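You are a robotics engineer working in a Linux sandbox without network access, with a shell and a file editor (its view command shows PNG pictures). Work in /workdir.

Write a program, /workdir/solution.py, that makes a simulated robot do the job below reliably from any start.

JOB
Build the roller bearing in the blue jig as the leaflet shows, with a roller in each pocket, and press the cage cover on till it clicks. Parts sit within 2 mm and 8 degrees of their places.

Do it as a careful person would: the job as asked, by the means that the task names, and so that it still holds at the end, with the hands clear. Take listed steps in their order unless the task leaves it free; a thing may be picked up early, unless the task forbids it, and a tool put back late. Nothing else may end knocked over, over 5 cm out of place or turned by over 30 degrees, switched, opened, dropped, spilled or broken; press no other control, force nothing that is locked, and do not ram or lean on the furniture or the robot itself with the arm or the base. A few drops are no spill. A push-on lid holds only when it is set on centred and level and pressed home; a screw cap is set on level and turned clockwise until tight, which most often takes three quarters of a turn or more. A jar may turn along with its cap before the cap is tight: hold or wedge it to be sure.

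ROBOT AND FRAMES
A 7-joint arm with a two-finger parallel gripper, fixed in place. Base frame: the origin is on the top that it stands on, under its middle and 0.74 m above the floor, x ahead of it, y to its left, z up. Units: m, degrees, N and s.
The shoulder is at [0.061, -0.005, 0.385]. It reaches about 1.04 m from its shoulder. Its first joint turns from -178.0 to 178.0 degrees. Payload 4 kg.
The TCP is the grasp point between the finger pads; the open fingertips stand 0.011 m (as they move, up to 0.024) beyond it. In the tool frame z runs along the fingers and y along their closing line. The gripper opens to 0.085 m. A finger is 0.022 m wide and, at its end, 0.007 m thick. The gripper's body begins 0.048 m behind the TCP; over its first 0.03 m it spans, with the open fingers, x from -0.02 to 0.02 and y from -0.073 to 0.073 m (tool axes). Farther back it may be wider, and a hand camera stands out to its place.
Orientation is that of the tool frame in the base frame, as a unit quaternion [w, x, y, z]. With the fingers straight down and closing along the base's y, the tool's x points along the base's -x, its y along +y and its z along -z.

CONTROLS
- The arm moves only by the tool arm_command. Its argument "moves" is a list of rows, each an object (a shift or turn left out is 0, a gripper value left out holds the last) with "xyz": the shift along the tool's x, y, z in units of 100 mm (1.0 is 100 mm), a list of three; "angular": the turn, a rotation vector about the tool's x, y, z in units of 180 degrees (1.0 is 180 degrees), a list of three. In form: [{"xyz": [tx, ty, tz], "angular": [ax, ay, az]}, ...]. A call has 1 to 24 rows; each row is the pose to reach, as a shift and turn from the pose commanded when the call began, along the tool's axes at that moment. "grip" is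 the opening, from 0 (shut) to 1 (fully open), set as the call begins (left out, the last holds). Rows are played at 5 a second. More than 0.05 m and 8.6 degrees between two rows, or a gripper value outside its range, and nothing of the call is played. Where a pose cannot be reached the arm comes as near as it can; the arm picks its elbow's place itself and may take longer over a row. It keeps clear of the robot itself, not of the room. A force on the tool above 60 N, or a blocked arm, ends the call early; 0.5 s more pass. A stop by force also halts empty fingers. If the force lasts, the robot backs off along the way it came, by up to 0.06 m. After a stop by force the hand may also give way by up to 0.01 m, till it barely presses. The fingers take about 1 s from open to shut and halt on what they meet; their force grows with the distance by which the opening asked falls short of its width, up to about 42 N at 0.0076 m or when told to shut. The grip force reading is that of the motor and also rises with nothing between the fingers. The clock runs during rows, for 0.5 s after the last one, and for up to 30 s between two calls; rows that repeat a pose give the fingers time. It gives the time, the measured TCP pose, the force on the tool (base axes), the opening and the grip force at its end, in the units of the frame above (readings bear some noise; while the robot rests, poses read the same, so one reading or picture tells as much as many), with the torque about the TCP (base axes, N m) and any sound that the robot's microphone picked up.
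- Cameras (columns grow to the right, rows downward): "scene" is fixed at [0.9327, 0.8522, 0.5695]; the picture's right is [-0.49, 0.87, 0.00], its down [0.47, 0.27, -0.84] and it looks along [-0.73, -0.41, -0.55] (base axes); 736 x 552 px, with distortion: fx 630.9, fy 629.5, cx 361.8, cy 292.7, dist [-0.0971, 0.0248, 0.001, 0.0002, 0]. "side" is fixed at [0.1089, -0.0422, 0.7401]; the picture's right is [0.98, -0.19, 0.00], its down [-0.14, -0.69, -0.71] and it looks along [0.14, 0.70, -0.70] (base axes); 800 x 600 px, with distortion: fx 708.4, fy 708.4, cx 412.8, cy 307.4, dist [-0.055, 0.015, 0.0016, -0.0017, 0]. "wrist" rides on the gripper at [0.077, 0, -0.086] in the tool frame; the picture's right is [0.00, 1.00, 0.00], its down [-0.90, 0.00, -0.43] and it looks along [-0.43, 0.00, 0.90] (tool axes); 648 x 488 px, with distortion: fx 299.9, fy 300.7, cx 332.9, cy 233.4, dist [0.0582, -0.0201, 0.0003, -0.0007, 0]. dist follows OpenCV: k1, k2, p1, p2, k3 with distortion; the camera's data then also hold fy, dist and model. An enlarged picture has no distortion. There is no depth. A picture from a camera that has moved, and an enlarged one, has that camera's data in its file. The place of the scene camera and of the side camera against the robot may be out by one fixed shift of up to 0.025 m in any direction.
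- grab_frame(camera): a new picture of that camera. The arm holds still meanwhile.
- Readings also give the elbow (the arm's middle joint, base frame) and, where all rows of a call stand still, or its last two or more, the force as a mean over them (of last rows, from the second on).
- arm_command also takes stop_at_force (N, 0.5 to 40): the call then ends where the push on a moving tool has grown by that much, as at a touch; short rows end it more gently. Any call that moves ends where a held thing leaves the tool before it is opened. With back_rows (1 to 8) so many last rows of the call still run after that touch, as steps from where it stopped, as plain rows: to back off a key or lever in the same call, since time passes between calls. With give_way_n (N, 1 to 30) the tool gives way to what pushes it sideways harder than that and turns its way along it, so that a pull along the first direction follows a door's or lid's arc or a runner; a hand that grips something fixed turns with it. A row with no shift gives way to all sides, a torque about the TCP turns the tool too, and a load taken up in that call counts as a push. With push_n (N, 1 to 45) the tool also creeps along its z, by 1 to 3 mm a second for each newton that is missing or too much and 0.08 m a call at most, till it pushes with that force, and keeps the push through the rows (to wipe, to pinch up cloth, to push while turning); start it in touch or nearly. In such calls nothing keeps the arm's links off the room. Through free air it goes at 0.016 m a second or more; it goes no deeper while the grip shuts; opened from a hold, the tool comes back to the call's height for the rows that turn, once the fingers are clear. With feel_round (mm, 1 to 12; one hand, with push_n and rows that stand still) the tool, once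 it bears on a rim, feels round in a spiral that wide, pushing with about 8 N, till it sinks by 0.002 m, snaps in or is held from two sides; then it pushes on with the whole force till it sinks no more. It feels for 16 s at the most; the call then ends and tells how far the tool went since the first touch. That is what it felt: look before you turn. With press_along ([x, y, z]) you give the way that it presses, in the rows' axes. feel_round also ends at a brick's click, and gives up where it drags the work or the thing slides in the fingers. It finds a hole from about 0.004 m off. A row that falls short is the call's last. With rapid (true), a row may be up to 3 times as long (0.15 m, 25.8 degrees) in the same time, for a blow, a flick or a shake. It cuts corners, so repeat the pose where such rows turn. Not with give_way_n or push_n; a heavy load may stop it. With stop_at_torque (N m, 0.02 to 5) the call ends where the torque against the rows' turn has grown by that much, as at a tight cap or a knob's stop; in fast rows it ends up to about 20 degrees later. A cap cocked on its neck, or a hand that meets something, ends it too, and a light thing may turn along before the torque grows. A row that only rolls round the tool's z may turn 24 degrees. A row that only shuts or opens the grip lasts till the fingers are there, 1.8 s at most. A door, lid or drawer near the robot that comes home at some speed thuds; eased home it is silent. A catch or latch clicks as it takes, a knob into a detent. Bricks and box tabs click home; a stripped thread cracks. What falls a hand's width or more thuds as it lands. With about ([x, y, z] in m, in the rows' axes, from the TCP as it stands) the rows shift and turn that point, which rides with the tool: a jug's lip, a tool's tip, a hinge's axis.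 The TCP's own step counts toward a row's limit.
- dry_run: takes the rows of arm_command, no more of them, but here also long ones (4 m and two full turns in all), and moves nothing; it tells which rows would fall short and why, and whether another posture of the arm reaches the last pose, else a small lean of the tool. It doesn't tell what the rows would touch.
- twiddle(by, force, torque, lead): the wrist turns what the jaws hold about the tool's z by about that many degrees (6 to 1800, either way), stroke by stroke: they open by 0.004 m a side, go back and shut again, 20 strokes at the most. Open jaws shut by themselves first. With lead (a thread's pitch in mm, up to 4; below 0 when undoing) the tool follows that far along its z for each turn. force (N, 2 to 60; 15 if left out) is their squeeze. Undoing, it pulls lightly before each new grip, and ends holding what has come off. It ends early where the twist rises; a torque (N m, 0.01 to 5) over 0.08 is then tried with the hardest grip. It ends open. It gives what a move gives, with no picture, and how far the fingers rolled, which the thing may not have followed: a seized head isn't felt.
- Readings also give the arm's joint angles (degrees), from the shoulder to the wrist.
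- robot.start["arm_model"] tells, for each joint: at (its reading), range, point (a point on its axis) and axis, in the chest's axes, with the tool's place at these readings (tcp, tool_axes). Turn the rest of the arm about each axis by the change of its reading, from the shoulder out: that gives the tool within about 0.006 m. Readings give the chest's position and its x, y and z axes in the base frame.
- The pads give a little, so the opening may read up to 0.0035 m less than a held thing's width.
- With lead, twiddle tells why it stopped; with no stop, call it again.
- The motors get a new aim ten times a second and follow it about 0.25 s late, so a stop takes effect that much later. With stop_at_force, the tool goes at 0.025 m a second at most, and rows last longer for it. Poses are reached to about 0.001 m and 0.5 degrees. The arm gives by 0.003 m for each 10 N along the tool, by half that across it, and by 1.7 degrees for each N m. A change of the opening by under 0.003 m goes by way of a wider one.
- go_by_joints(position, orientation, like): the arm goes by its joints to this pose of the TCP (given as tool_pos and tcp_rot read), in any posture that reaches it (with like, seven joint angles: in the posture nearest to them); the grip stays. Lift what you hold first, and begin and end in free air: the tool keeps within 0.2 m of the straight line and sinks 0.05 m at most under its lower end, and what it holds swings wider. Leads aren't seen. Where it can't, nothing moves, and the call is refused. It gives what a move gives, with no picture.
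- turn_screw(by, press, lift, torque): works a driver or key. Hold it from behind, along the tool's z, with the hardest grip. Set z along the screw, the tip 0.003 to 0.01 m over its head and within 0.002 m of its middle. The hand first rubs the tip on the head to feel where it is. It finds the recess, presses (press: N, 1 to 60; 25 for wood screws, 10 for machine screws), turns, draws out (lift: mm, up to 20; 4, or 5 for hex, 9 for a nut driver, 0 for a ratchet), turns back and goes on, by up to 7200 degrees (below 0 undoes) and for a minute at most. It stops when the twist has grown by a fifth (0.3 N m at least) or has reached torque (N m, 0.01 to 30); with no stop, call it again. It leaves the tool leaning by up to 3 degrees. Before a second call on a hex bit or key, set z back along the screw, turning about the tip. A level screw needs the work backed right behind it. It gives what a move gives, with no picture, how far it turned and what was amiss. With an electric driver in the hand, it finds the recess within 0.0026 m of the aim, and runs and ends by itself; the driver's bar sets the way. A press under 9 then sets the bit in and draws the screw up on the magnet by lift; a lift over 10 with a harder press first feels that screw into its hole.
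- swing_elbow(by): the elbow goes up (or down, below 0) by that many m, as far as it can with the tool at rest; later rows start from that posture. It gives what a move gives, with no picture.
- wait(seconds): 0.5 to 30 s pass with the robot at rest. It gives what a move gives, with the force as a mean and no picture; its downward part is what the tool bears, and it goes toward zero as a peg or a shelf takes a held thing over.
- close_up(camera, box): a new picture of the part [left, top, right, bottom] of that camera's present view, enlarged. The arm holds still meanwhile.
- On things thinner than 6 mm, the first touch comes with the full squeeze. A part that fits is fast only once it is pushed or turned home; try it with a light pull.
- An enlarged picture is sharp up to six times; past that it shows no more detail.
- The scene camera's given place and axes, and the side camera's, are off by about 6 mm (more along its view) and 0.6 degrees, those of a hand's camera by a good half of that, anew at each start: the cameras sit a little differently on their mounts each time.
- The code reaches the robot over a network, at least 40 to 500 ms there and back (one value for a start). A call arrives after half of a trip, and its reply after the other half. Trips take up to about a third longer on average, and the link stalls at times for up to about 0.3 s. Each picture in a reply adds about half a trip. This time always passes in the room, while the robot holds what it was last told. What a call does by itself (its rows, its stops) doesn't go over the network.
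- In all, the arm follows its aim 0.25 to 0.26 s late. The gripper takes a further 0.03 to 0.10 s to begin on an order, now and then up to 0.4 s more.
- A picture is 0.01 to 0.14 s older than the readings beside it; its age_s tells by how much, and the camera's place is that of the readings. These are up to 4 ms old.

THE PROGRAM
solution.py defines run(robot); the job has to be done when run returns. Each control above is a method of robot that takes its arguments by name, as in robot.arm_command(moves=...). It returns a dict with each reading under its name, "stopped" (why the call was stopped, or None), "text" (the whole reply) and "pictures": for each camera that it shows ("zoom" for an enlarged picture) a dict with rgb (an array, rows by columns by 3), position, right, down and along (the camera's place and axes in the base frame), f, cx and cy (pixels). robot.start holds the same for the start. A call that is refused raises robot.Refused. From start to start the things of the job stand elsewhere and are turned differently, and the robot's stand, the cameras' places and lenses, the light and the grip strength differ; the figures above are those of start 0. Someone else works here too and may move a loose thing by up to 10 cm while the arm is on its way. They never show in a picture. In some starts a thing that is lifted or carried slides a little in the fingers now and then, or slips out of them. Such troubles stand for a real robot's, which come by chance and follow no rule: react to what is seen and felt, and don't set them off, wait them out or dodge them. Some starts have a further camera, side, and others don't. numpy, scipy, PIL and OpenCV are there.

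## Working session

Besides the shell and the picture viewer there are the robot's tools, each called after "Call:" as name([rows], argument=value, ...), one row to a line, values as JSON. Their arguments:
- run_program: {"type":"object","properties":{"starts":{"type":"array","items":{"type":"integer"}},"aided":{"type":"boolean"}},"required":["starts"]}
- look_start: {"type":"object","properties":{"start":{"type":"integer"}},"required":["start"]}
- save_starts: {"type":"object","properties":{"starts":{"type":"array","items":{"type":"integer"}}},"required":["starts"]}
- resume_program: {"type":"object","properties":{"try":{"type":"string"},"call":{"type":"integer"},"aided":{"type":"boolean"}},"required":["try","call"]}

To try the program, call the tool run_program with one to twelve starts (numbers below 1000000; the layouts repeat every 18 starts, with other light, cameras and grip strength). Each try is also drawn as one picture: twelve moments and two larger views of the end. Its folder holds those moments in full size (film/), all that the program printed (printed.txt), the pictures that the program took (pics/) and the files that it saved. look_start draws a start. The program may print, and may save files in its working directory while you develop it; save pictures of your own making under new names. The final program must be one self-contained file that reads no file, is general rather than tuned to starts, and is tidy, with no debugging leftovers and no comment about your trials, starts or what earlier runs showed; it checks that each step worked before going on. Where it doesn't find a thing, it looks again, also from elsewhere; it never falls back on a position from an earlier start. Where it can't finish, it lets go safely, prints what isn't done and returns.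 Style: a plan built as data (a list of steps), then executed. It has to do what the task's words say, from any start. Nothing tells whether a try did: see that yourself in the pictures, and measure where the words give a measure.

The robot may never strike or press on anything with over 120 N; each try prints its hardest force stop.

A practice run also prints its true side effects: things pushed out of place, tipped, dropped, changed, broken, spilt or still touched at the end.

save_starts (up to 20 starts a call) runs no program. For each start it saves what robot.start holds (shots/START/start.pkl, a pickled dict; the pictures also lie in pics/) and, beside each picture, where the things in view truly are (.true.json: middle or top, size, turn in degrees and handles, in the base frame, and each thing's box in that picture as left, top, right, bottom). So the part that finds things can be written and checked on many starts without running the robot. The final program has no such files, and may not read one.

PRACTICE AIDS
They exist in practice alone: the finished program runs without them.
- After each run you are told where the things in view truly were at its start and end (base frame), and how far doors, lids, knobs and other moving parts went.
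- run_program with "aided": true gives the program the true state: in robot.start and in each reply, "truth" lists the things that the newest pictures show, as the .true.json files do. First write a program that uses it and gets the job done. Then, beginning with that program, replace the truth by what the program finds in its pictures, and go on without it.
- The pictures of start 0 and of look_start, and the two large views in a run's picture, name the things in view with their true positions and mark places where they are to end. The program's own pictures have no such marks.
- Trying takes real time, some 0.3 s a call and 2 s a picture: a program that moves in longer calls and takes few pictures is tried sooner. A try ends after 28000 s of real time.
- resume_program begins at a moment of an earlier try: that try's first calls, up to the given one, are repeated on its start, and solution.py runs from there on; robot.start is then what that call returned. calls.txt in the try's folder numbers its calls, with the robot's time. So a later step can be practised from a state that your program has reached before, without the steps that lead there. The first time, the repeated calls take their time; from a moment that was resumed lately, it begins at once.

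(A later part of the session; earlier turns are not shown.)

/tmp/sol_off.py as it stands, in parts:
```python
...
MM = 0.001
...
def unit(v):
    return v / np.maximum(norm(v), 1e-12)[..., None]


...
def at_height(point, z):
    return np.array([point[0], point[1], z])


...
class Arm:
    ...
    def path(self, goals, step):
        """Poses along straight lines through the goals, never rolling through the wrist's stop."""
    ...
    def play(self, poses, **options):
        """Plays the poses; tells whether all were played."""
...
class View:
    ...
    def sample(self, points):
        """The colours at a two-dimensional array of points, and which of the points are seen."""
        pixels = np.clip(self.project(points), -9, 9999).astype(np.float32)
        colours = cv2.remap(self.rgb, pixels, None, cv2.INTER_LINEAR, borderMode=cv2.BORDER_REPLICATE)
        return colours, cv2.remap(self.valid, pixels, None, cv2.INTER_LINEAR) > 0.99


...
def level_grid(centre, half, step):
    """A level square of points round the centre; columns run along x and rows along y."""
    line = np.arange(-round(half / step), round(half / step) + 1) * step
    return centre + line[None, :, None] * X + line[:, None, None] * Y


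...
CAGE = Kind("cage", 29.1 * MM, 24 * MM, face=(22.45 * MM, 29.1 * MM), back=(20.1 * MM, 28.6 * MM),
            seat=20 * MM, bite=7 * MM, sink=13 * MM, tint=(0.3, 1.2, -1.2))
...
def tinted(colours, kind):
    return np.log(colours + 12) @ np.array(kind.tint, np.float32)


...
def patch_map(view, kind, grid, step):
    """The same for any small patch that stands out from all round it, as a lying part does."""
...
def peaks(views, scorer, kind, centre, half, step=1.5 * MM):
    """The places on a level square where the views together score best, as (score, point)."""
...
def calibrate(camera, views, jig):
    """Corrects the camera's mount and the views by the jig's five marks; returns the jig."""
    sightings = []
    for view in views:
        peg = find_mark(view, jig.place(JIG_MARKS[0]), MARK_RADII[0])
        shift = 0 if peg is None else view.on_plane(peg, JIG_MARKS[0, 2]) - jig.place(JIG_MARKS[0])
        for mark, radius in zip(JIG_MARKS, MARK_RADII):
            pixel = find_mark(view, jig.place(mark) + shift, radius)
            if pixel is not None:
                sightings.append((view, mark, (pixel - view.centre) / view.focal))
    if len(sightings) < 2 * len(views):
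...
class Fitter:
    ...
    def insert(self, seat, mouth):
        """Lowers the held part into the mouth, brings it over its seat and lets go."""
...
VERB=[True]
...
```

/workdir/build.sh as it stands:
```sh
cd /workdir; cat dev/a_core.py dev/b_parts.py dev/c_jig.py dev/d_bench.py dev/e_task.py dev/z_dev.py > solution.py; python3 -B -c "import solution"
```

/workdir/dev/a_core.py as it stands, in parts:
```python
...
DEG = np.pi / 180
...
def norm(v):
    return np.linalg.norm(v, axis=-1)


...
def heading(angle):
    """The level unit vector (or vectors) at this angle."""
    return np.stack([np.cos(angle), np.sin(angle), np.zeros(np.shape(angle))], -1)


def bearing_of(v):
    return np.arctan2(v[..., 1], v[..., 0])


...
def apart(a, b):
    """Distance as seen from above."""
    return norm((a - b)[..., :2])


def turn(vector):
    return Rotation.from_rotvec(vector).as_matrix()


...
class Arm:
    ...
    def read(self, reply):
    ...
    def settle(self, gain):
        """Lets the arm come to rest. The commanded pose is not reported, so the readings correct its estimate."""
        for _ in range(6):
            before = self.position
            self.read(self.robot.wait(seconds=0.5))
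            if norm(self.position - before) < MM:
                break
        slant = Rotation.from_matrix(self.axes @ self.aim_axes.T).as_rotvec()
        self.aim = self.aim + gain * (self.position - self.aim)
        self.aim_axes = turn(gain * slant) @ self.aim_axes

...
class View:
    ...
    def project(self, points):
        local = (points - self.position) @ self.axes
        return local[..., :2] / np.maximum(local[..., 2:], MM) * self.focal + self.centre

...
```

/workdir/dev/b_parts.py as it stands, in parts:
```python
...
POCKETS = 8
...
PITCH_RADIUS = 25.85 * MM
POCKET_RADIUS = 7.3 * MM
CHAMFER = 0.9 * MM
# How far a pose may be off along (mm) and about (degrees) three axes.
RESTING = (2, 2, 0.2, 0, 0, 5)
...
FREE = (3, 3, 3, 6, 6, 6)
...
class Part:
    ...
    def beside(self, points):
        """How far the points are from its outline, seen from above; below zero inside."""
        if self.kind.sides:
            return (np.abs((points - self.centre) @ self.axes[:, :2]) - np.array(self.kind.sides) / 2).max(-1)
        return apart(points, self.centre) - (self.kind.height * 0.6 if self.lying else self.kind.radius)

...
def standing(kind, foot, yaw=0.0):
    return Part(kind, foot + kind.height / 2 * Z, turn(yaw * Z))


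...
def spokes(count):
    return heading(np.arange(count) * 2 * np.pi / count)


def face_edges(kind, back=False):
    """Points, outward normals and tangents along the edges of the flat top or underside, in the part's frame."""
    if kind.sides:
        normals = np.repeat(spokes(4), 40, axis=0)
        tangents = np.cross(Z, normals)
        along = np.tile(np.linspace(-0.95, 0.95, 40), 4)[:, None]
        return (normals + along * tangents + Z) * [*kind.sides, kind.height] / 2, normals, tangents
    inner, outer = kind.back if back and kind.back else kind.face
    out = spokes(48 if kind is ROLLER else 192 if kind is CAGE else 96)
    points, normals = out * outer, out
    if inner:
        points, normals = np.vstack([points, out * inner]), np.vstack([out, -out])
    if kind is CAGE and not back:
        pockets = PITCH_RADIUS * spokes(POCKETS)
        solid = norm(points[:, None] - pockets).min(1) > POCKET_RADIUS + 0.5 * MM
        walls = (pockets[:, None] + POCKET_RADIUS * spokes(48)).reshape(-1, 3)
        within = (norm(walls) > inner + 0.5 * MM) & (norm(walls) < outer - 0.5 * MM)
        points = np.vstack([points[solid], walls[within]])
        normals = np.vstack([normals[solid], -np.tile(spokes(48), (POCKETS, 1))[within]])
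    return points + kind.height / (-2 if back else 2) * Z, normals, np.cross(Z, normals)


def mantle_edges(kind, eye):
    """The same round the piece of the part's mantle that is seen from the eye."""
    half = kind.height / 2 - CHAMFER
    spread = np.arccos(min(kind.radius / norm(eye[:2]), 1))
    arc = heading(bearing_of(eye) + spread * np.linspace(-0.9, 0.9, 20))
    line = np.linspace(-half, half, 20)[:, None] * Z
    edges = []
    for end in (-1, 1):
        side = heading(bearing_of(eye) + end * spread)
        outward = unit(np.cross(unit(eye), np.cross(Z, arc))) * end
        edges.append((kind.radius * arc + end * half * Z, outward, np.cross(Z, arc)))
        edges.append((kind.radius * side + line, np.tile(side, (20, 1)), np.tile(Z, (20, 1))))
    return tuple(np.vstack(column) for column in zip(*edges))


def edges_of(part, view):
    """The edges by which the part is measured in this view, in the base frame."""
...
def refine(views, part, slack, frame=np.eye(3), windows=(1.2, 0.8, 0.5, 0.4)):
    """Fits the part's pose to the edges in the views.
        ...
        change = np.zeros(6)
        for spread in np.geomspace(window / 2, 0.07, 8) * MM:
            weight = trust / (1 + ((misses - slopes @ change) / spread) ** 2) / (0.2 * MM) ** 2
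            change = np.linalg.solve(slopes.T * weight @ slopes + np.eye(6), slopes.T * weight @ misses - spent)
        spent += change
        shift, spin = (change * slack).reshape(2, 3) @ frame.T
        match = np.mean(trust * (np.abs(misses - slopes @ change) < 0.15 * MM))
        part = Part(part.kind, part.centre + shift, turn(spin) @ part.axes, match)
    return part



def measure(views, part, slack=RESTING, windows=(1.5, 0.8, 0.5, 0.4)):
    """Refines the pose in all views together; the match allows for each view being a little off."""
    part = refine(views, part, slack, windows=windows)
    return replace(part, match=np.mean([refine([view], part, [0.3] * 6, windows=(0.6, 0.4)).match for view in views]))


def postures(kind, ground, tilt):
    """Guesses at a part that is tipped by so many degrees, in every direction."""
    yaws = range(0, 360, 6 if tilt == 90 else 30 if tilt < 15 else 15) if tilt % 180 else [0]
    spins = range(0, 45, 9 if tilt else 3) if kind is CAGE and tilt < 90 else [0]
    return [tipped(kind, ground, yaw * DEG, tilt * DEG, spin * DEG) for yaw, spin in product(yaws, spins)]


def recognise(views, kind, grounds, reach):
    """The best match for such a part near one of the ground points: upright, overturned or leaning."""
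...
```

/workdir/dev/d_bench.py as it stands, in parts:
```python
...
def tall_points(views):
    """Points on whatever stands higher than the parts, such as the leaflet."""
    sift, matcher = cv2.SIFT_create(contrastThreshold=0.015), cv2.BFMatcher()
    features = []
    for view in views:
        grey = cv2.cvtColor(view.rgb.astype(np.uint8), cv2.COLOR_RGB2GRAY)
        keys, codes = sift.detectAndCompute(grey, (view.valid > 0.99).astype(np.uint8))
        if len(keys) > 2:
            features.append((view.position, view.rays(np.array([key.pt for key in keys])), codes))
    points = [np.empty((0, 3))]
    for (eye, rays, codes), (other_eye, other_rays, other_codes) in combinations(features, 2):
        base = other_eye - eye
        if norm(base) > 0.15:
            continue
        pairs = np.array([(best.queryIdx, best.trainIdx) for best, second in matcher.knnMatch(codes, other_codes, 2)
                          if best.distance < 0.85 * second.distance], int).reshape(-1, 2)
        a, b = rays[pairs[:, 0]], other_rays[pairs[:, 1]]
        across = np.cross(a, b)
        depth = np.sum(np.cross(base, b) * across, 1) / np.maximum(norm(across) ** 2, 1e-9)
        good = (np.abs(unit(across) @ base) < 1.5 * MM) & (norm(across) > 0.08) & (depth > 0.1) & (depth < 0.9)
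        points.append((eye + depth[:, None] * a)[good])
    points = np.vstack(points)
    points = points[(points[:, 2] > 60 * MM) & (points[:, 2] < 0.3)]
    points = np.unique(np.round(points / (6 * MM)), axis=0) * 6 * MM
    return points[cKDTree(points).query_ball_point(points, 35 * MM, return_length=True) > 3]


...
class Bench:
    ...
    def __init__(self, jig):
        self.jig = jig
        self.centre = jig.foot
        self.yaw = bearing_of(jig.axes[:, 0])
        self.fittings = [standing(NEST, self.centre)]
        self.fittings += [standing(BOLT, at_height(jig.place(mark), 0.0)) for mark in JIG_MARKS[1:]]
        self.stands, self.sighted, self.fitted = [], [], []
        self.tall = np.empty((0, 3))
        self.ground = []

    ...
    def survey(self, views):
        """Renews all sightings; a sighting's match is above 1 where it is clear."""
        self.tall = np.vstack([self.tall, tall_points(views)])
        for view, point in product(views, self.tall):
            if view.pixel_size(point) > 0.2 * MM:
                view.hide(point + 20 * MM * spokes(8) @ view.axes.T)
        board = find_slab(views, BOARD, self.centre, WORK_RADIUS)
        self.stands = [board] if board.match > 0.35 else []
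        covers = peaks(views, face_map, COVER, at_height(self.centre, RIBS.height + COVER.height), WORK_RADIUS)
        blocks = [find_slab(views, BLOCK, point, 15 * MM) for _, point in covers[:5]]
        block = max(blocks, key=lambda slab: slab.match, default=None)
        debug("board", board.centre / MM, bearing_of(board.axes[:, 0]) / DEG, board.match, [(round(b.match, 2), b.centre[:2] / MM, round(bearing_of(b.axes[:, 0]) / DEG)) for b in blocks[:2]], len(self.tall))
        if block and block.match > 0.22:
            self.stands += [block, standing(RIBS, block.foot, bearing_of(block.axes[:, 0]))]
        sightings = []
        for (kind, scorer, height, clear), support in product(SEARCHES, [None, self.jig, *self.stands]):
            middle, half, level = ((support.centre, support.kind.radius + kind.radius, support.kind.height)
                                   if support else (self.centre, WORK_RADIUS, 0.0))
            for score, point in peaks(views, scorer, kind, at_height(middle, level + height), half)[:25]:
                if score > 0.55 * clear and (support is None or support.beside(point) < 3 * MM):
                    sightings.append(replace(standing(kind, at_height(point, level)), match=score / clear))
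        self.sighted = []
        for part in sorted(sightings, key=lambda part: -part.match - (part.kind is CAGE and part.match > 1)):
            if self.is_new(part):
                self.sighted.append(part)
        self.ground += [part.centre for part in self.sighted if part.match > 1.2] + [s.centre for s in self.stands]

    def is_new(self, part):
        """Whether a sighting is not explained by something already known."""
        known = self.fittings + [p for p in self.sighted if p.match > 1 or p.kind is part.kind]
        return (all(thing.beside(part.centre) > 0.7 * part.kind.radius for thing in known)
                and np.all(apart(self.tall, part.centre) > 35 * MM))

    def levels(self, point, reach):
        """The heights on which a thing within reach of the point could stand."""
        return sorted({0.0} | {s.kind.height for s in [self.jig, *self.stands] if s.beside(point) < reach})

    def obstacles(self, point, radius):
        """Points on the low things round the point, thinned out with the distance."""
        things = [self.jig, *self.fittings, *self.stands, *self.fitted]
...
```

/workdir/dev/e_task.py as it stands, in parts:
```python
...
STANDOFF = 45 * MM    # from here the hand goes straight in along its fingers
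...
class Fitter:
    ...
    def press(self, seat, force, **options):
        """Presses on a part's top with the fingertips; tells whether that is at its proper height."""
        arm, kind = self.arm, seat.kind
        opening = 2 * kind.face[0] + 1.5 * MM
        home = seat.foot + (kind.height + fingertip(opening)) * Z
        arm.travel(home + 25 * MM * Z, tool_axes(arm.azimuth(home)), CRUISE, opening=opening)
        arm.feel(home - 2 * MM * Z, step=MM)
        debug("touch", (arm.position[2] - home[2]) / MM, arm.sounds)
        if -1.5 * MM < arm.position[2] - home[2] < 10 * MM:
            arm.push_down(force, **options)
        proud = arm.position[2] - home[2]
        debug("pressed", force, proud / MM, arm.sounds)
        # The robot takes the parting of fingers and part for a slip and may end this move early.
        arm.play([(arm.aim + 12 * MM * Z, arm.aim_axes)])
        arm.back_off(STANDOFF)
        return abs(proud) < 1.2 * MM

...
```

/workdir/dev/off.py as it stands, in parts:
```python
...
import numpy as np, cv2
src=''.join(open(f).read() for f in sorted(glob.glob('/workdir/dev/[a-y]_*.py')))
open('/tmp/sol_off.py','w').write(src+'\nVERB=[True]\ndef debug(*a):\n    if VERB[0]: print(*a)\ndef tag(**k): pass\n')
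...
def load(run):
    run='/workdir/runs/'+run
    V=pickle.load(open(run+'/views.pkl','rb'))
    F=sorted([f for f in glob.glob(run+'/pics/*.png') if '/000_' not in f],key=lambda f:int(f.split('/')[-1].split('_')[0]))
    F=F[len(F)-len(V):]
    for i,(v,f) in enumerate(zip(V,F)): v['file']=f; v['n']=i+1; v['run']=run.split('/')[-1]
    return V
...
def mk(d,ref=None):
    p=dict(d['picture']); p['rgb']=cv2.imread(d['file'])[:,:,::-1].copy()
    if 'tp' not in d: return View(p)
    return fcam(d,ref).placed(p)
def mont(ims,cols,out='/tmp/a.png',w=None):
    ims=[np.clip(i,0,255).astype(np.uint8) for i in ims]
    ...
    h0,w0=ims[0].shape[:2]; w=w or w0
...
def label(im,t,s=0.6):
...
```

View /tmp/a.png

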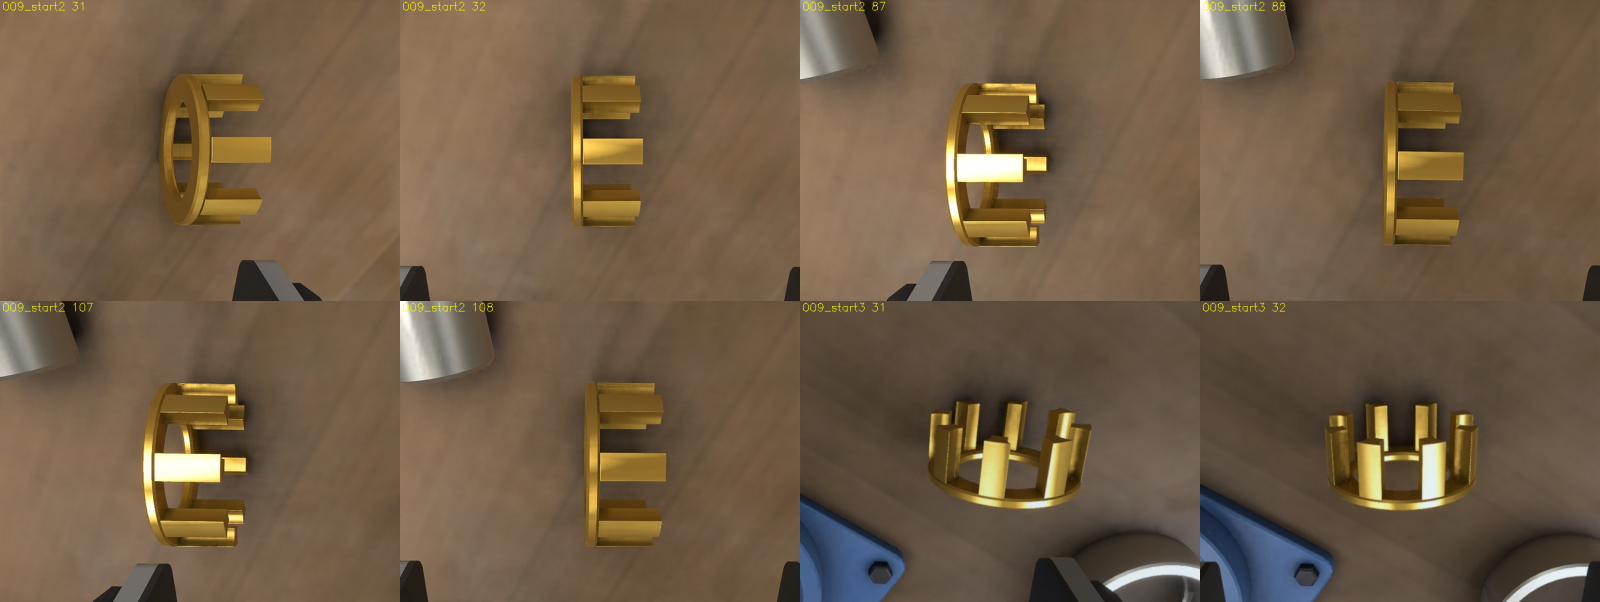

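View /tmp/b.png

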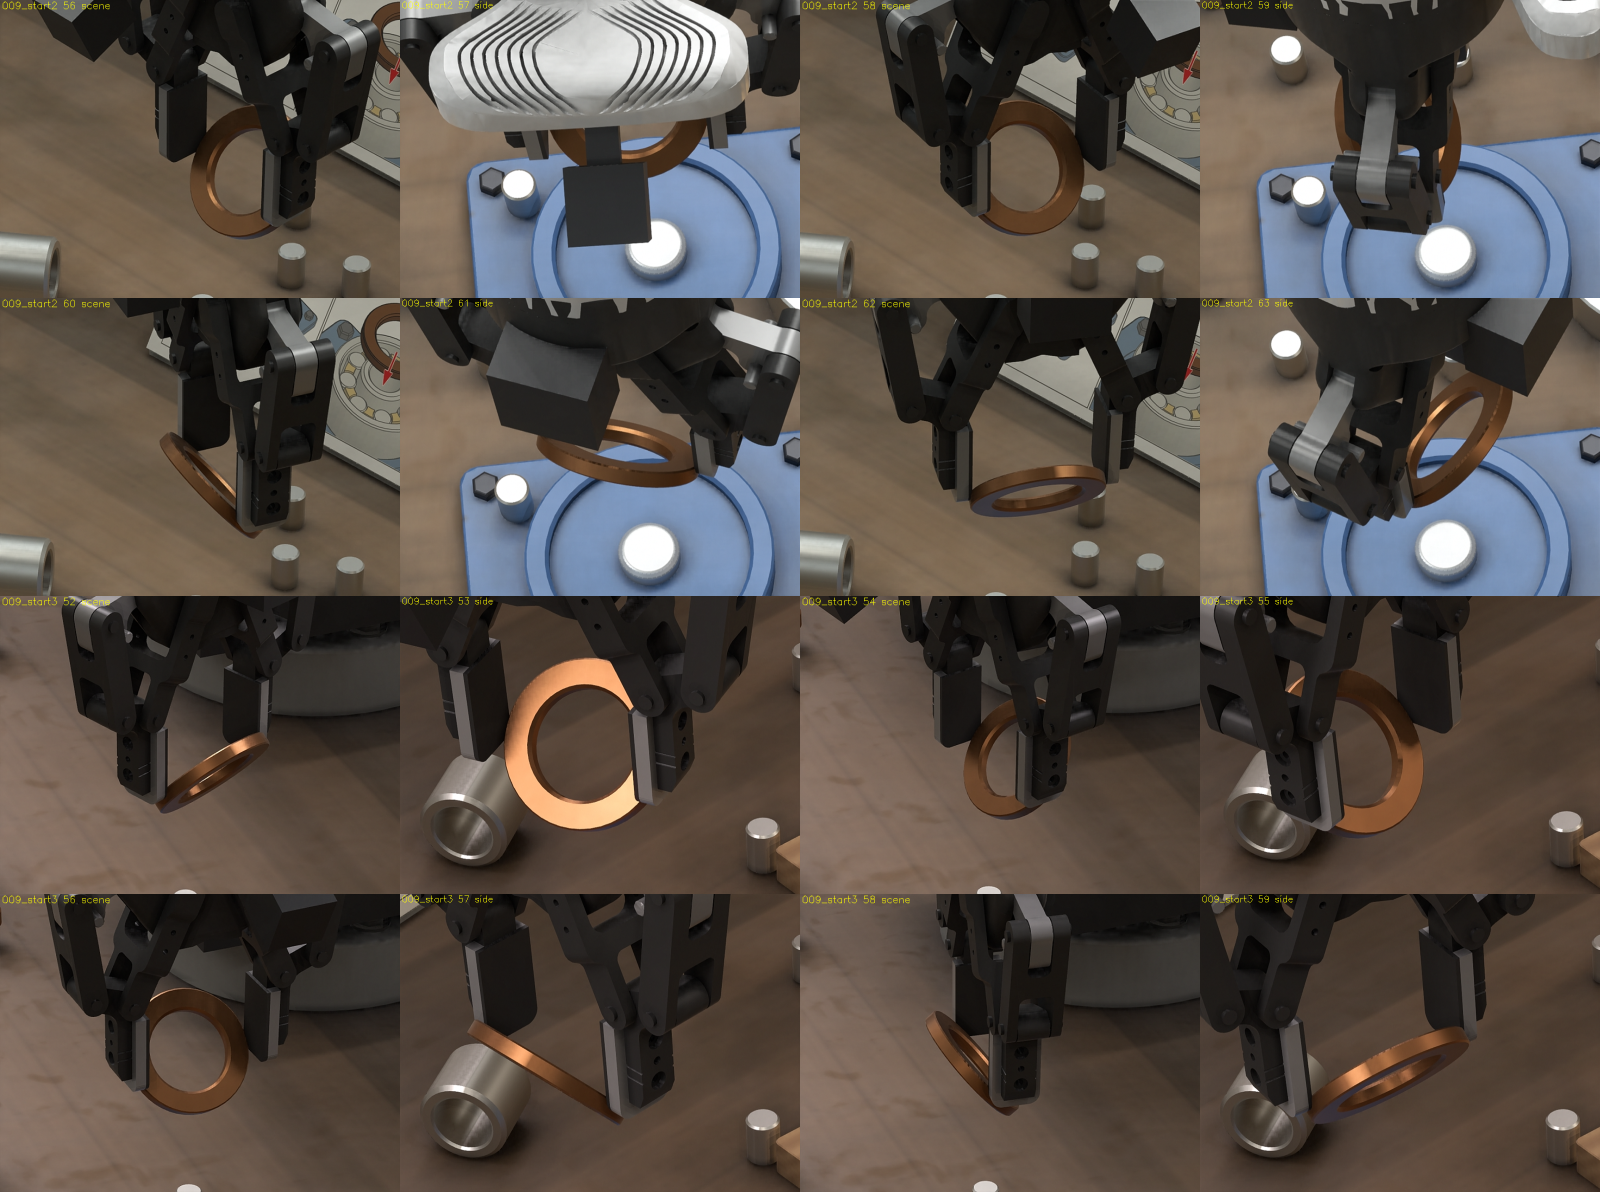

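```bash
cd /workdir && cat > /tmp/t2.py <<'E'
import pickle,numpy as np
np.set_printoptions(suppress=True,precision=4)
L=pickle.load(open('runs/009_start2/log.pkl','rb'))
for i in list(range(464,470))+list(range(533,540))+list(range(583,590)):
    n,k,r=L[i]
    print(i,n,{a:(b if a!='moves' else (len(b),np.round(b[-1]['xyz'],3))) for a,b in k.items()},r.get('time_s'),r.get('tool_pos'),r.get('force'),r.get('stopped'))
E
python3 /tmp/t2.py
```

```text
464 dry_run {'moves': (5, array([0.057, 0.003, 0.723]))} None None None None
465 arm_command {'moves': (5, array([-0.029,  0.103,  0.293])), 'grip': 0.7905882352941177} 692.1 [0.8656, 0.141, 0.0786] [-0.1, -0.3, 0.4] None
466 wait {'seconds': 0.5} 693.2 [0.8655, 0.1408, 0.0783] [0.1, 0.0, 0.7] None
467 close_up {'camera': 'wrist', 'box': [239, 181, 435, 329]} None None None None
468 arm_command {'moves': (16, array([-0.01 , -0.003,  0.453])), 'stop_at_force': 4.0} 697.4 [0.8815, 0.1564, 0.0395] [0.0, -0.1, 0.1] None
469 arm_command {'moves': (5, array([-0.  , -0.  , -0.45]))} 699.1 [0.8642, 0.1412, 0.0786] [-0.6, 0.3, -0.1] None
533 arm_command {'moves': (6, array([-0.017,  0.126,  0.301])), 'grip': 0.7905882352941177} 783.3 [0.8665, 0.1386, 0.0773] [0.0, -0.2, 1.7] None
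534 wait {'seconds': 0.5} 784.5 [0.8651, 0.1377, 0.0746] [0.2, 0.0, -0.3] None
535 wait {'seconds': 0.5} 785.7 [0.8651, 0.1377, 0.0746] [0.0, -0.3, 0.5] None
536 close_up {'camera': 'wrist', 'box': [239, 176, 439, 326]} None None None None
537 arm_command {'moves': (15, array([0.007, 0.001, 0.45 ])), 'stop_at_force': 4.0} 789.7 [0.8828, 0.1553, 0.0359] [-1.0, -0.2, -0.1] None
538 arm_command {'moves': (1, array([0, 0, 0])), 'grip': 0.5905882352941176} 791.4 [0.8829, 0.1553, 0.0369] [-0.3, -0.4, 2.2] None
539 close_up {'camera': 'wrist', 'box': [221, 214, 460, 395]} None None None None
583 arm_command {'moves': (4, array([-0.   , -0.   ,  0.039])), 'stop_at_force': 4.0} 860.4 [0.5002, 0.2169, 0.0767] [-0.2, 0.6, 2.5] None
584 arm_command {'moves': (8, array([0., 0., 0.])), 'push_n': 30} 862.7 [0.5006, 0.217, 0.0763] [-9.4, -4.3, 30.0] None
585 arm_command {'moves': (1, array([ 0.  , -0.  , -0.12]))} 863.6 [0.5005, 0.2171, 0.0767] [-0.3, -1.0, 6.0] None
586 arm_command {'moves': (5, array([-0.  , -0.  , -0.45]))} 864.7 [0.4997, 0.2175, 0.0831] [1.0, 1.4, 0.3] stopped in row 3: the held thing left the tool; the commanded pose is now the measured one
587 arm_command {'moves': (5, array([-0.  ,  0.  , -0.45]))} 866.6 [0.4986, 0.2161, 0.1273] [-1.0, 0.1, -0.8] None
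588 wait {'seconds': 0.5} 867.8 [0.4986, 0.2162, 0.1271] [0.5, -0.9, 0.0] None
589 arm_command {'moves': (7, array([-0.658, -0.298, -1.923])), 'grip': 1.0} 870.0 [0.426, 0.2128, 0.3193] [-0.1, -0.4, -0.1] None
```

```bash
cd /workdir && cat dev/t_surv.py.txt; for d in runs/009_start2 runs/009_start3; do grep "sighted" $d/debug.txt | python3 -c "
import sys,re
for l in sys.stdin:
    L=eval(l.split('sighted ')[1]); print(l.split()[0],[(a[:5],b,[int(x) for x in c[:2]]) for a,b,c in L if a!='roller' or b<1.2])
"; done
```

```text
import sys,time; sys.path.insert(0,'dev')
from off import *
NM={'outer ring':OUTER_RING,'brass cage':CAGE,'steel roller':ROLLER,'inner ring':INNER_RING,'bronze cage cover':COVER}
ims=[]
for r in sys.argv[1:]:
    L=load(r.split('/')[-1]); D=[d for d in L if d.get('kind')=='survey'][:8]; V=[mk(d) for d in D]; c,y=D[0]['jig']
    lay=int(r.split('start')[1])%18
    T=list({(t['name'],tuple(t['centre'])):t for f in glob.glob(f'shots/{lay}/pics/*.true.json') for t in __import__('json').load(open(f))['things'] if t['name'] in NM}.values())
    t0=time.time(); B=Bench(standing(JIG,c,y)); sol_off.VERB[0]=len(sys.argv)<4; B.survey(V)
    ok=lambda p,t: NM[t['name']] is p.kind and apart(p.centre,np.array(t['centre']))<.009
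    print(r[5:],round(time.time()-t0),[round(float(s.match),2) for s in B.stands[:2]],{k.name:[round(float(max([p.match for p in B.sighted if ok(p,t)],default=0)),1) for t in T if NM[t['name']] is k] for k in NM.values()})
    bad=[p for p in B.sighted if not any(ok(p,t) for t in T)]
    print('     false',len(bad),[(p.kind.name,round(float(p.match),2),(p.foot-c).round(2).tolist()) for p in bad if p.match>0.9])
    g=level_grid(c,.6,.0025); S=[v.sample(g) for v in V]; im=sum(a*b[...,None] for a,b in S)/(sum(b for a,b in S)[...,None]+1e-3); im=np.ascontiguousarray(im.astype(np.uint8))
    px=lambda p: tuple(int(x) for x in (p-g[0,0])[:2]/.0025)
    for p in B.tall: cv2.circle(im,px(p),1,(255,0,int(p[2]*900)),-1)
    for p in B.sighted: cv2.circle(im,px(p.centre),int(p.kind.radius/.0025)+2,(0,255,0) if p.match>1 else (255,255,0),1)
    for s in B.stands:
        for p in edges_of(s,V[0])[0]: cv2.circle(im,px(p),0,(0,255,255),-1)
    ims.append(label(im[::-1],r[5:]))
mont(ims,4)
[78|v25] [('cage', 1.87, [335, 101]), ('cage ', 2.33, [883, 156]), ('outer', 2.09, [628, 338]), ('inner', 2.04, [376, 268]), ('rolle', 0.96, [92, 244]), ('inner', 0.8, [952, 581]), ('inner', 0.75, [601, 424]), ('cage', 0.75, [950, 562]), ('rolle', 0.74, [101, 56]), ('rolle', 0.73, [181, 646])]
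[289|v79] [('cage ', 2.33, [885, 157]), ('outer', 2.06, [601, 344]), ('inner', 1.24, [359, 218]), ('rolle', 1.0, [92, 245]), ('cage', 0.83, [341, 139]), ('rolle', 0.77, [97, 56]), ('rolle', 0.76, [338, 131]), ('rolle', 0.73, [917, 173]), ('rolle', 0.69, [146, 640]), ('rolle', 0.68, [845, 145])]
[379|v104] [('cage ', 2.36, [884, 155]), ('inner', 1.23, [361, 220]), ('rolle', 0.99, [91, 245]), ('cage', 0.82, [341, 139]), ('rolle', 0.82, [31, 242]), ('rolle', 0.76, [101, 56]), ('rolle', 0.76, [338, 131]), ('rolle', 0.69, [916, 173]), ('rolle', 0.66, [794, 253]), ('rolle', 0.65, [128, 652])]
[522|v139] [('cage ', 2.38, [885, 155]), ('rolle', 0.99, [92, 245]), ('cage', 0.83, [341, 139]), ('rolle', 0.79, [338, 130]), ('rolle', 0.74, [97, 56]), ('rolle', 0.71, [916, 173]), ('rolle', 0.66, [31, 239]), ('rolle', 0.65, [125, 653]), ('inner', 0.65, [112, 4]), ('rolle', 0.63, [101, -43])]
[640|v164] [('rolle', 0.95, [91, 245]), ('cage', 0.83, [341, 139]), ('rolle', 0.72, [338, 131]), ('rolle', 0.72, [902, 178]), ('inner', 0.67, [113, 10]), ('rolle', 0.66, [130, 649]), ('rolle', 0.65, [878, 550]), ('rolle', 0.64, [890, 131]), ('rolle', 0.64, [889, 182]), ('rolle', 0.63, [101, 56])]
[77|v25] [('cage', 1.87, [306, -362]), ('cage ', 2.58, [728, -175]), ('outer', 2.13, [168, -328]), ('inner', 2.09, [210, -77]), ('rolle', 1.02, [-121, -209]), ('rolle', 1.01, [-175, -274]), ('rolle', 1.0, [-57, -212]), ('rolle', 0.88, [-184, -208]), ('cage', 0.85, [801, 110]), ('rolle', 0.8, [-208, -191])]
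[266|v75] [('cage ', 2.54, [727, -174]), ('inner', 1.31, [407, -89]), ('rolle', 1.04, [-58, -212]), ('rolle', 1.02, [-175, -274]), ('rolle', 1.0, [-121, -208]), ('rolle', 0.85, [-184, -208]), ('cage', 0.83, [801, 112]), ('rolle', 0.78, [44, -109]), ('rolle', 0.78, [-210, -191]), ('rolle', 0.77, [-64, -278])]
[316|v91] [('cage ', 2.56, [728, -174]), ('inner', 1.32, [405, -91]), ('rolle', 1.01, [-175, -274]), ('rolle', 1.0, [-123, -209]), ('rolle', 0.83, [-55, -214]), ('rolle', 0.77, [42, -110]), ('rolle', 0.76, [-75, -281]), ('rolle', 0.75, [75, 152]), ('rolle', 0.73, [651, -215]), ('rolle', 0.73, [852, 109])]
[372|v109] [('cage ', 2.59, [729, -174]), ('inner', 1.32, [407, -89]), ('rolle', 1.04, [-58, -212]), ('rolle', 1.02, [-175, -274]), ('rolle', 1.01, [-121, -209]), ('rolle', 0.8, [39, -110]), ('rolle', 0.79, [-70, -284]), ('rolle', 0.75, [74, 152]), ('rolle', 0.74, [-31, -109]), ('rolle', 0.69, [-130, -277])]
[528|v146] [('rolle', 1.03, [-175, -274]), ('rolle', 1.01, [-121, -209]), ('rolle', 0.86, [-55, -214]), ('rolle', 0.79, [38, -110]), ('rolle', 0.76, [74, 152]), ('rolle', 0.75, [93, -64]), ('rolle', 0.74, [-70, -284]), ('rolle', 0.71, [-171, -254]), ('rolle', 0.71, [798, 127]), ('rolle', 0.71, [-171, -293])]
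[602|v164] [('rolle', 1.02, [-175, -274]), ('rolle', 1.01, [-60, -214]), ('rolle', 1.0, [-121, -209]), ('rolle', 0.78, [44, -109]), ('rolle', 0.76, [-70, -284]), ('rolle', 0.75, [29, -112]), ('rolle', 0.73, [92, -67]), ('rolle', 0.73, [-33, -109]), ('rolle', 0.72, [71, 154]), ('rolle', 0.71, [-172, -295])]
```

```bash
cd /workdir && cat > /tmp/t3.py <<'E'
import sys; sys.path.insert(0,'dev')
from off import *
ims=[]
for run,last in (('009_start2',79),('009_start3',75)):
    L=load(run); D=[d for d in L[last-16:last]]; V=[mk(d) for d in D]; c,y=D[0]['jig']
    T=[t for d in D for t in d['truth'] if t['name']=='brass cage']; print(T[0]['centre'],T[0]['tilt'])
    p=np.array(T[0]['centre'])
    for s,q in peaks(V,patch_map,CAGE,at_height(c,0.025),0.58)[:8]: print(round(s,2),q/MM)
    g=level_grid(at_height(p,.025),.1,.0015).astype(np.float32)
    for v in V:
        col,seen=v.sample(g)
        if seen.mean()>.8 and unit(v.position-p)[2]>.6:
            s,_=patch_map(v,CAGE,g,.0015); ims+=[col,label(tinted(col,CAGE)*100-120,f"{s[60:75,60:75].max():.2f}",.4)]
mont(ims,10,w=150)
E
python3 /tmp/t3.py
```

```text
[0.345, 0.134, 0.029] 91
0.51 [500.   218.33  25.  ]
0.5 [341.   138.83  25.  ]
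0.44 [950.   563.33  25.  ]
0.18 [603.5  450.83  25.  ]
0.16 [513.5  543.83  25.  ]
0.15 [ 95.   248.33  25.  ]
0.15 [533.   468.83  25.  ]
0.15 [447.5  251.33  25.  ]
[0.286, -0.361, 0.029] 91
0.6 [ 349.83 -233.11   25.  ]
0.5 [799.83 111.89  25.  ]
0.45 [ 288.33 -362.11   25.  ]
0.24 [ 289.83 -210.61   25.  ]
0.22 [462.33  95.39  25.  ]
0.16 [511.83 111.89  25.  ]
0.15 [-122.67 -215.11   25.  ]
0.15 [706.83 101.39  25.  ]
```

View /tmp/a.png

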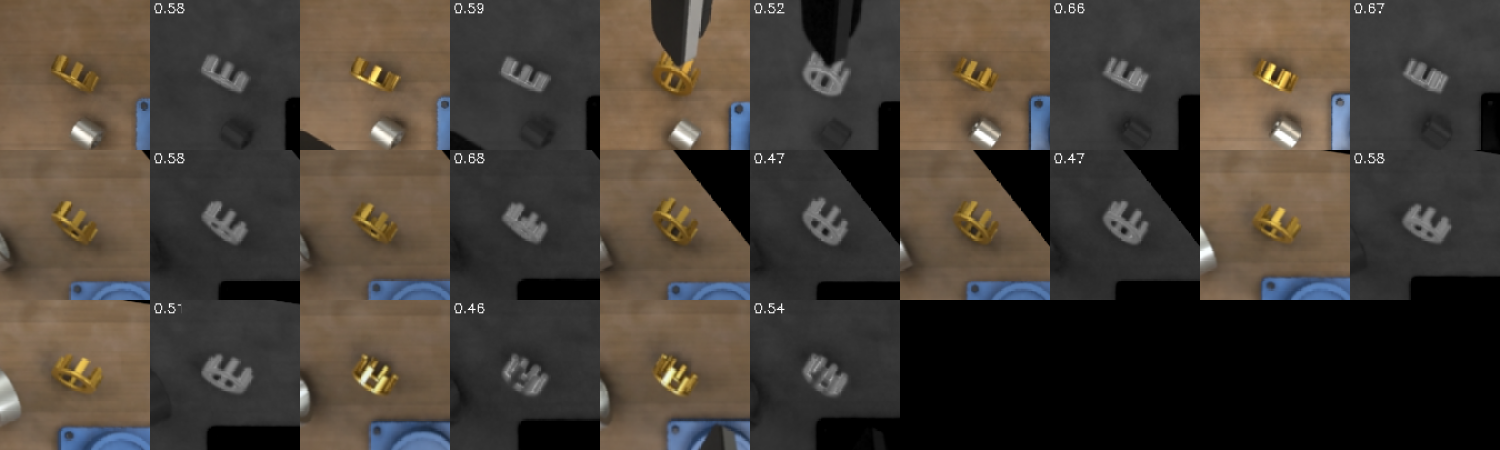

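```bash
cd /workdir && python3 - <<'E'
import re
def sub(f,a,b,n=1):
    s=open(f).read(); assert s.count(a)>=1,(f,a); open(f,'w').write(s.replace(a,b) if n==0 else s.replace(a,b,n))
sub('dev/a_core.py','''        slant = Rotation.from_matrix(self.axes @ self.aim_axes.T).as_rotvec()
''','''        slant = Rotation.from_matrix(self.axes @ self.aim_axes.T).as_rotvec()
        gain = max(gain, 1 - MM / max(norm(self.position - self.aim), MM))
''')
sub('dev/b_parts.py','''def face_edges(kind, back=False):''','''def on_prong(points):
    """Which points, in the cage's frame, lie well between its pockets."""
    return apart(points[:, None], PITCH_RADIUS * spokes(POCKETS)).min(1) > POCKET_RADIUS + 0.5 * MM


def face_edges(kind, back=False):''')
sub('dev/b_parts.py','''        pockets = PITCH_RADIUS * spokes(POCKETS)
        solid = norm(points[:, None] - pockets).min(1) > POCKET_RADIUS + 0.5 * MM
        walls = (pockets[:, None] + POCKET_RADIUS * spokes(48)).reshape(-1, 3)
''','''        solid = on_prong(points)
        walls = (PITCH_RADIUS * spokes(POCKETS)[:, None] + POCKET_RADIUS * spokes(48)).reshape(-1, 3)
''')
sub('dev/b_parts.py','''    arc = heading(bearing_of(eye) + spread * np.linspace(-0.9, 0.9, 20))
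    line = np.linspace(-half, half, 20)[:, None] * Z
    edges = []
    for end in (-1, 1):
        side = heading(bearing_of(eye) + end * spread)
        outward = unit(np.cross(unit(eye), np.cross(Z, arc))) * end
        edges.append((kind.radius * arc + end * half * Z, outward, np.cross(Z, arc)))
        edges.append((kind.radius * side + line, np.tile(side, (20, 1)), np.tile(Z, (20, 1))))
    return tuple(np.vstack(column) for column in zip(*edges))
''','''    line = np.linspace(-half + 4 * MM * (kind is CAGE), half, 20)[:, None] * Z
    edges = []
    for end in (-1, 1):
        arc = heading(bearing_of(eye) + spread * np.linspace(-0.9, 0.9, 60 if kind is CAGE else 20))
        sides = normals = [heading(bearing_of(eye) + end * spread)]
        if kind is CAGE:
            arc = arc[on_prong(kind.radius * arc) | (end < 0)]
            sides = spokes(POCKETS) @ turn(end * POCKET_HALF_MOUTH * Z)
            sides = sides[sides @ eye > 1.5 * kind.radius]
            normals = np.cross(Z, sides)
        outward = unit(np.cross(unit(eye), np.cross(Z, arc))) * end
        edges.append((kind.radius * arc + end * half * Z, outward, np.cross(Z, arc)))
        edges += [(kind.radius * side + line, np.tile(normal, (20, 1)), np.tile(Z, (20, 1)))
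                  for side, normal in zip(sides, normals)]
    return tuple(np.vstack(column) for column in zip(*edges))
''')
sub('dev/b_parts.py','''POCKET_RADIUS = 7.3 * MM
''','''POCKET_RADIUS = 7.3 * MM
POCKET_HALF_MOUTH = 13.7 * DEG
''')
sub('dev/b_parts.py','''if kind is CAGE and tilt < 90 else [0]''','''if kind is CAGE and tilt <= 90 else [0]''')
sub('dev/b_parts.py','''    return part



def measure''','''    return part


def measure''')
E
cat > /tmp/t4.py <<'E'
import sys,time; sys.path.insert(0,'dev')
from off import *
sol_off.VERB[0]=False
ims=[]
for run,ns in (('009_start2',[32,88,108]),('009_start3',[32])):
    L=load(run)
    for n in ns:
        D=L[n-2:n]; V=[mk(d) for d in D]
        T=[t for d in D for t in d['truth'] if t['name']=='brass cage'][0]
        t0=time.time(); p=recognise(V,CAGE,D[1]['sighting'][1],.015)
        print(run,n,round(time.time()-t0),(p.centre-T['centre'])/MM,p.axis,round(p.match,2),T['yaw'],T['tilt'])
        for v in V:
            im=np.ascontiguousarray(v.rgb.astype(np.uint8))
            for q in v.project(edges_of(p,v)[0]): cv2.circle(im,tuple(int(x) for x in q),1,(255,0,0),-1)
            ims.append(im[80:420,150:500])
mont(ims,4,w=400)
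E
python3 /tmp/t4.py
```

```text
009_start2 32 17 [ 1.02 -0.35  0.01] [ 0.4  -0.92  0.  ] 0.36 26.0 91
009_start2 88 16 [ 0.85 -0.44  0.08] [ 0.43 -0.9   0.  ] 0.49 26.0 91
009_start2 108 15 [ 0.44 -0.1  -0.4 ] [ 0.45 -0.9   0.  ] 0.66 26.0 91
009_start3 32 15 [-0.33 -0.23 -0.76] [ 0.54 -0.84  0.  ] 0.63 -147.0 91
```

View /tmp/a.png

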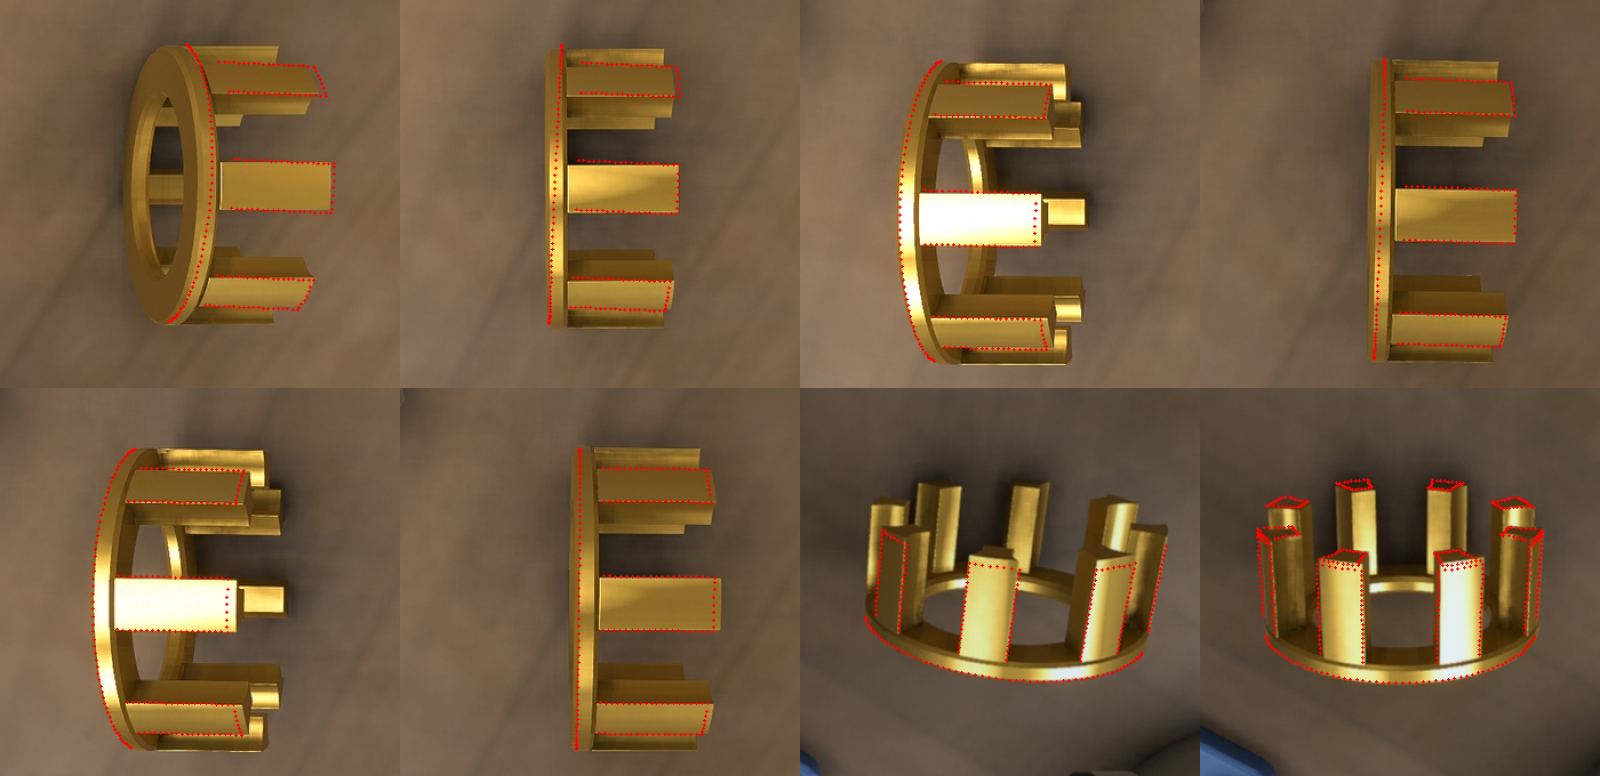

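```bash
cd /workdir && cat > dev/ed.py <<'E'
def sub(f,a,b,n=1):
    f='/workdir/dev/'+f; s=open(f).read(); assert s.count(a)>=1,(f,a); open(f,'w').write(s.replace(a,b) if n==0 else s.replace(a,b,n))
E
python3 - <<'E'
import sys; sys.path.insert(0,'/workdir/dev'); sys.dont_write_bytecode=True
from ed import sub
sub('b_parts.py','''    half = kind.height / 2 - CHAMFER
''','''    half = kind.height / 2 - CHAMFER * (kind is not CAGE)
''')
sub('b_parts.py','''    part = refine(views, part, slack, windows=windows)
''','''    part = refine(views, part, FREE if part.lying and part.kind is CAGE else slack, windows=windows)
''')
sub('d_bench.py','(points[:, 2] > 60 * MM)','(points[:, 2] > 68 * MM)')
sub('d_bench.py','''        self.sighted = []
        for part in sorted(sightings, key=lambda part: -part.match - (part.kind is CAGE and part.match > 1)):
            if self.is_new(part):
                self.sighted.append(part)
        self.ground += [part.centre for part in self.sighted if part.match > 1.2] + [s.centre for s in self.stands]
''','''        self.sighted = []
        for part in sorted(sightings, key=lambda part: -part.match - (part.kind is CAGE and part.match > 1)):
            if self.is_new(part):
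                self.sighted.append(part)
        self.ground += [part.centre for part in self.sighted if part.match > 1.2] + [s.centre for s in self.stands]
        self.sighted = [part for part in self.sighted if self.is_at_hand(part.centre)]
''')
sub('d_bench.py','''        return (all(thing.beside(part.centre) > 0.7 * part.kind.radius for thing in known)
                and np.all(apart(self.tall, part.centre) > 35 * MM))
''','''        return (all(thing.beside(part.centre) > 0.7 * part.kind.radius for thing in known)
                and np.all(apart(self.tall, part.centre) > 35 * MM))

    def is_at_hand(self, point):
        """Whether a point lies among the things of the job, with nothing tall between it and the jig."""
        way = np.linspace(self.centre, point, 20)[4:, None]
        return (apart(np.array([self.centre, *self.ground]), point).min() < 0.25
                and np.sum(apart(self.tall, way).min(0) < 25 * MM) < 6)
''')
sub('d_bench.py','''        self.stands, self.sighted, self.fitted = [], [], []
''','''        self.stands, self.sighted, self.fitted = [], [], []
        self.cage = standing(CAGE, at_height(self.centre, CAGE.seat), self.yaw)
''')
sub('e_task.py','''        # The robot takes the parting of fingers and part for a slip and may end this move early.
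        arm.play([(arm.aim + 12 * MM * Z, arm.aim_axes)])
''','''        # The robot may take the parting of fingers and part for a slip and end this move early.
        arm.play(arm.path([(arm.aim + STANDOFF * Z, arm.aim_axes)], 8 * MM))
''')
E
python3 /tmp/t4.py; sh build.sh
```

```text
009_start2 32 16 [ 0.52  0.28 -1.92] [ 0.44 -0.9  -0.01] 0.71 26.0 91
009_start2 88 15 [ 1.2  -1.17 -0.74] [ 0.47 -0.88  0.02] 0.59 26.0 91
009_start2 108 16 [ 1.14 -1.   -0.59] [ 0.46 -0.89  0.  ] 0.58 26.0 91
009_start3 32 11 [-0.62 -0.34 -1.89] [ 0.55 -0.84 -0.02] 0.76 -147.0 91
```

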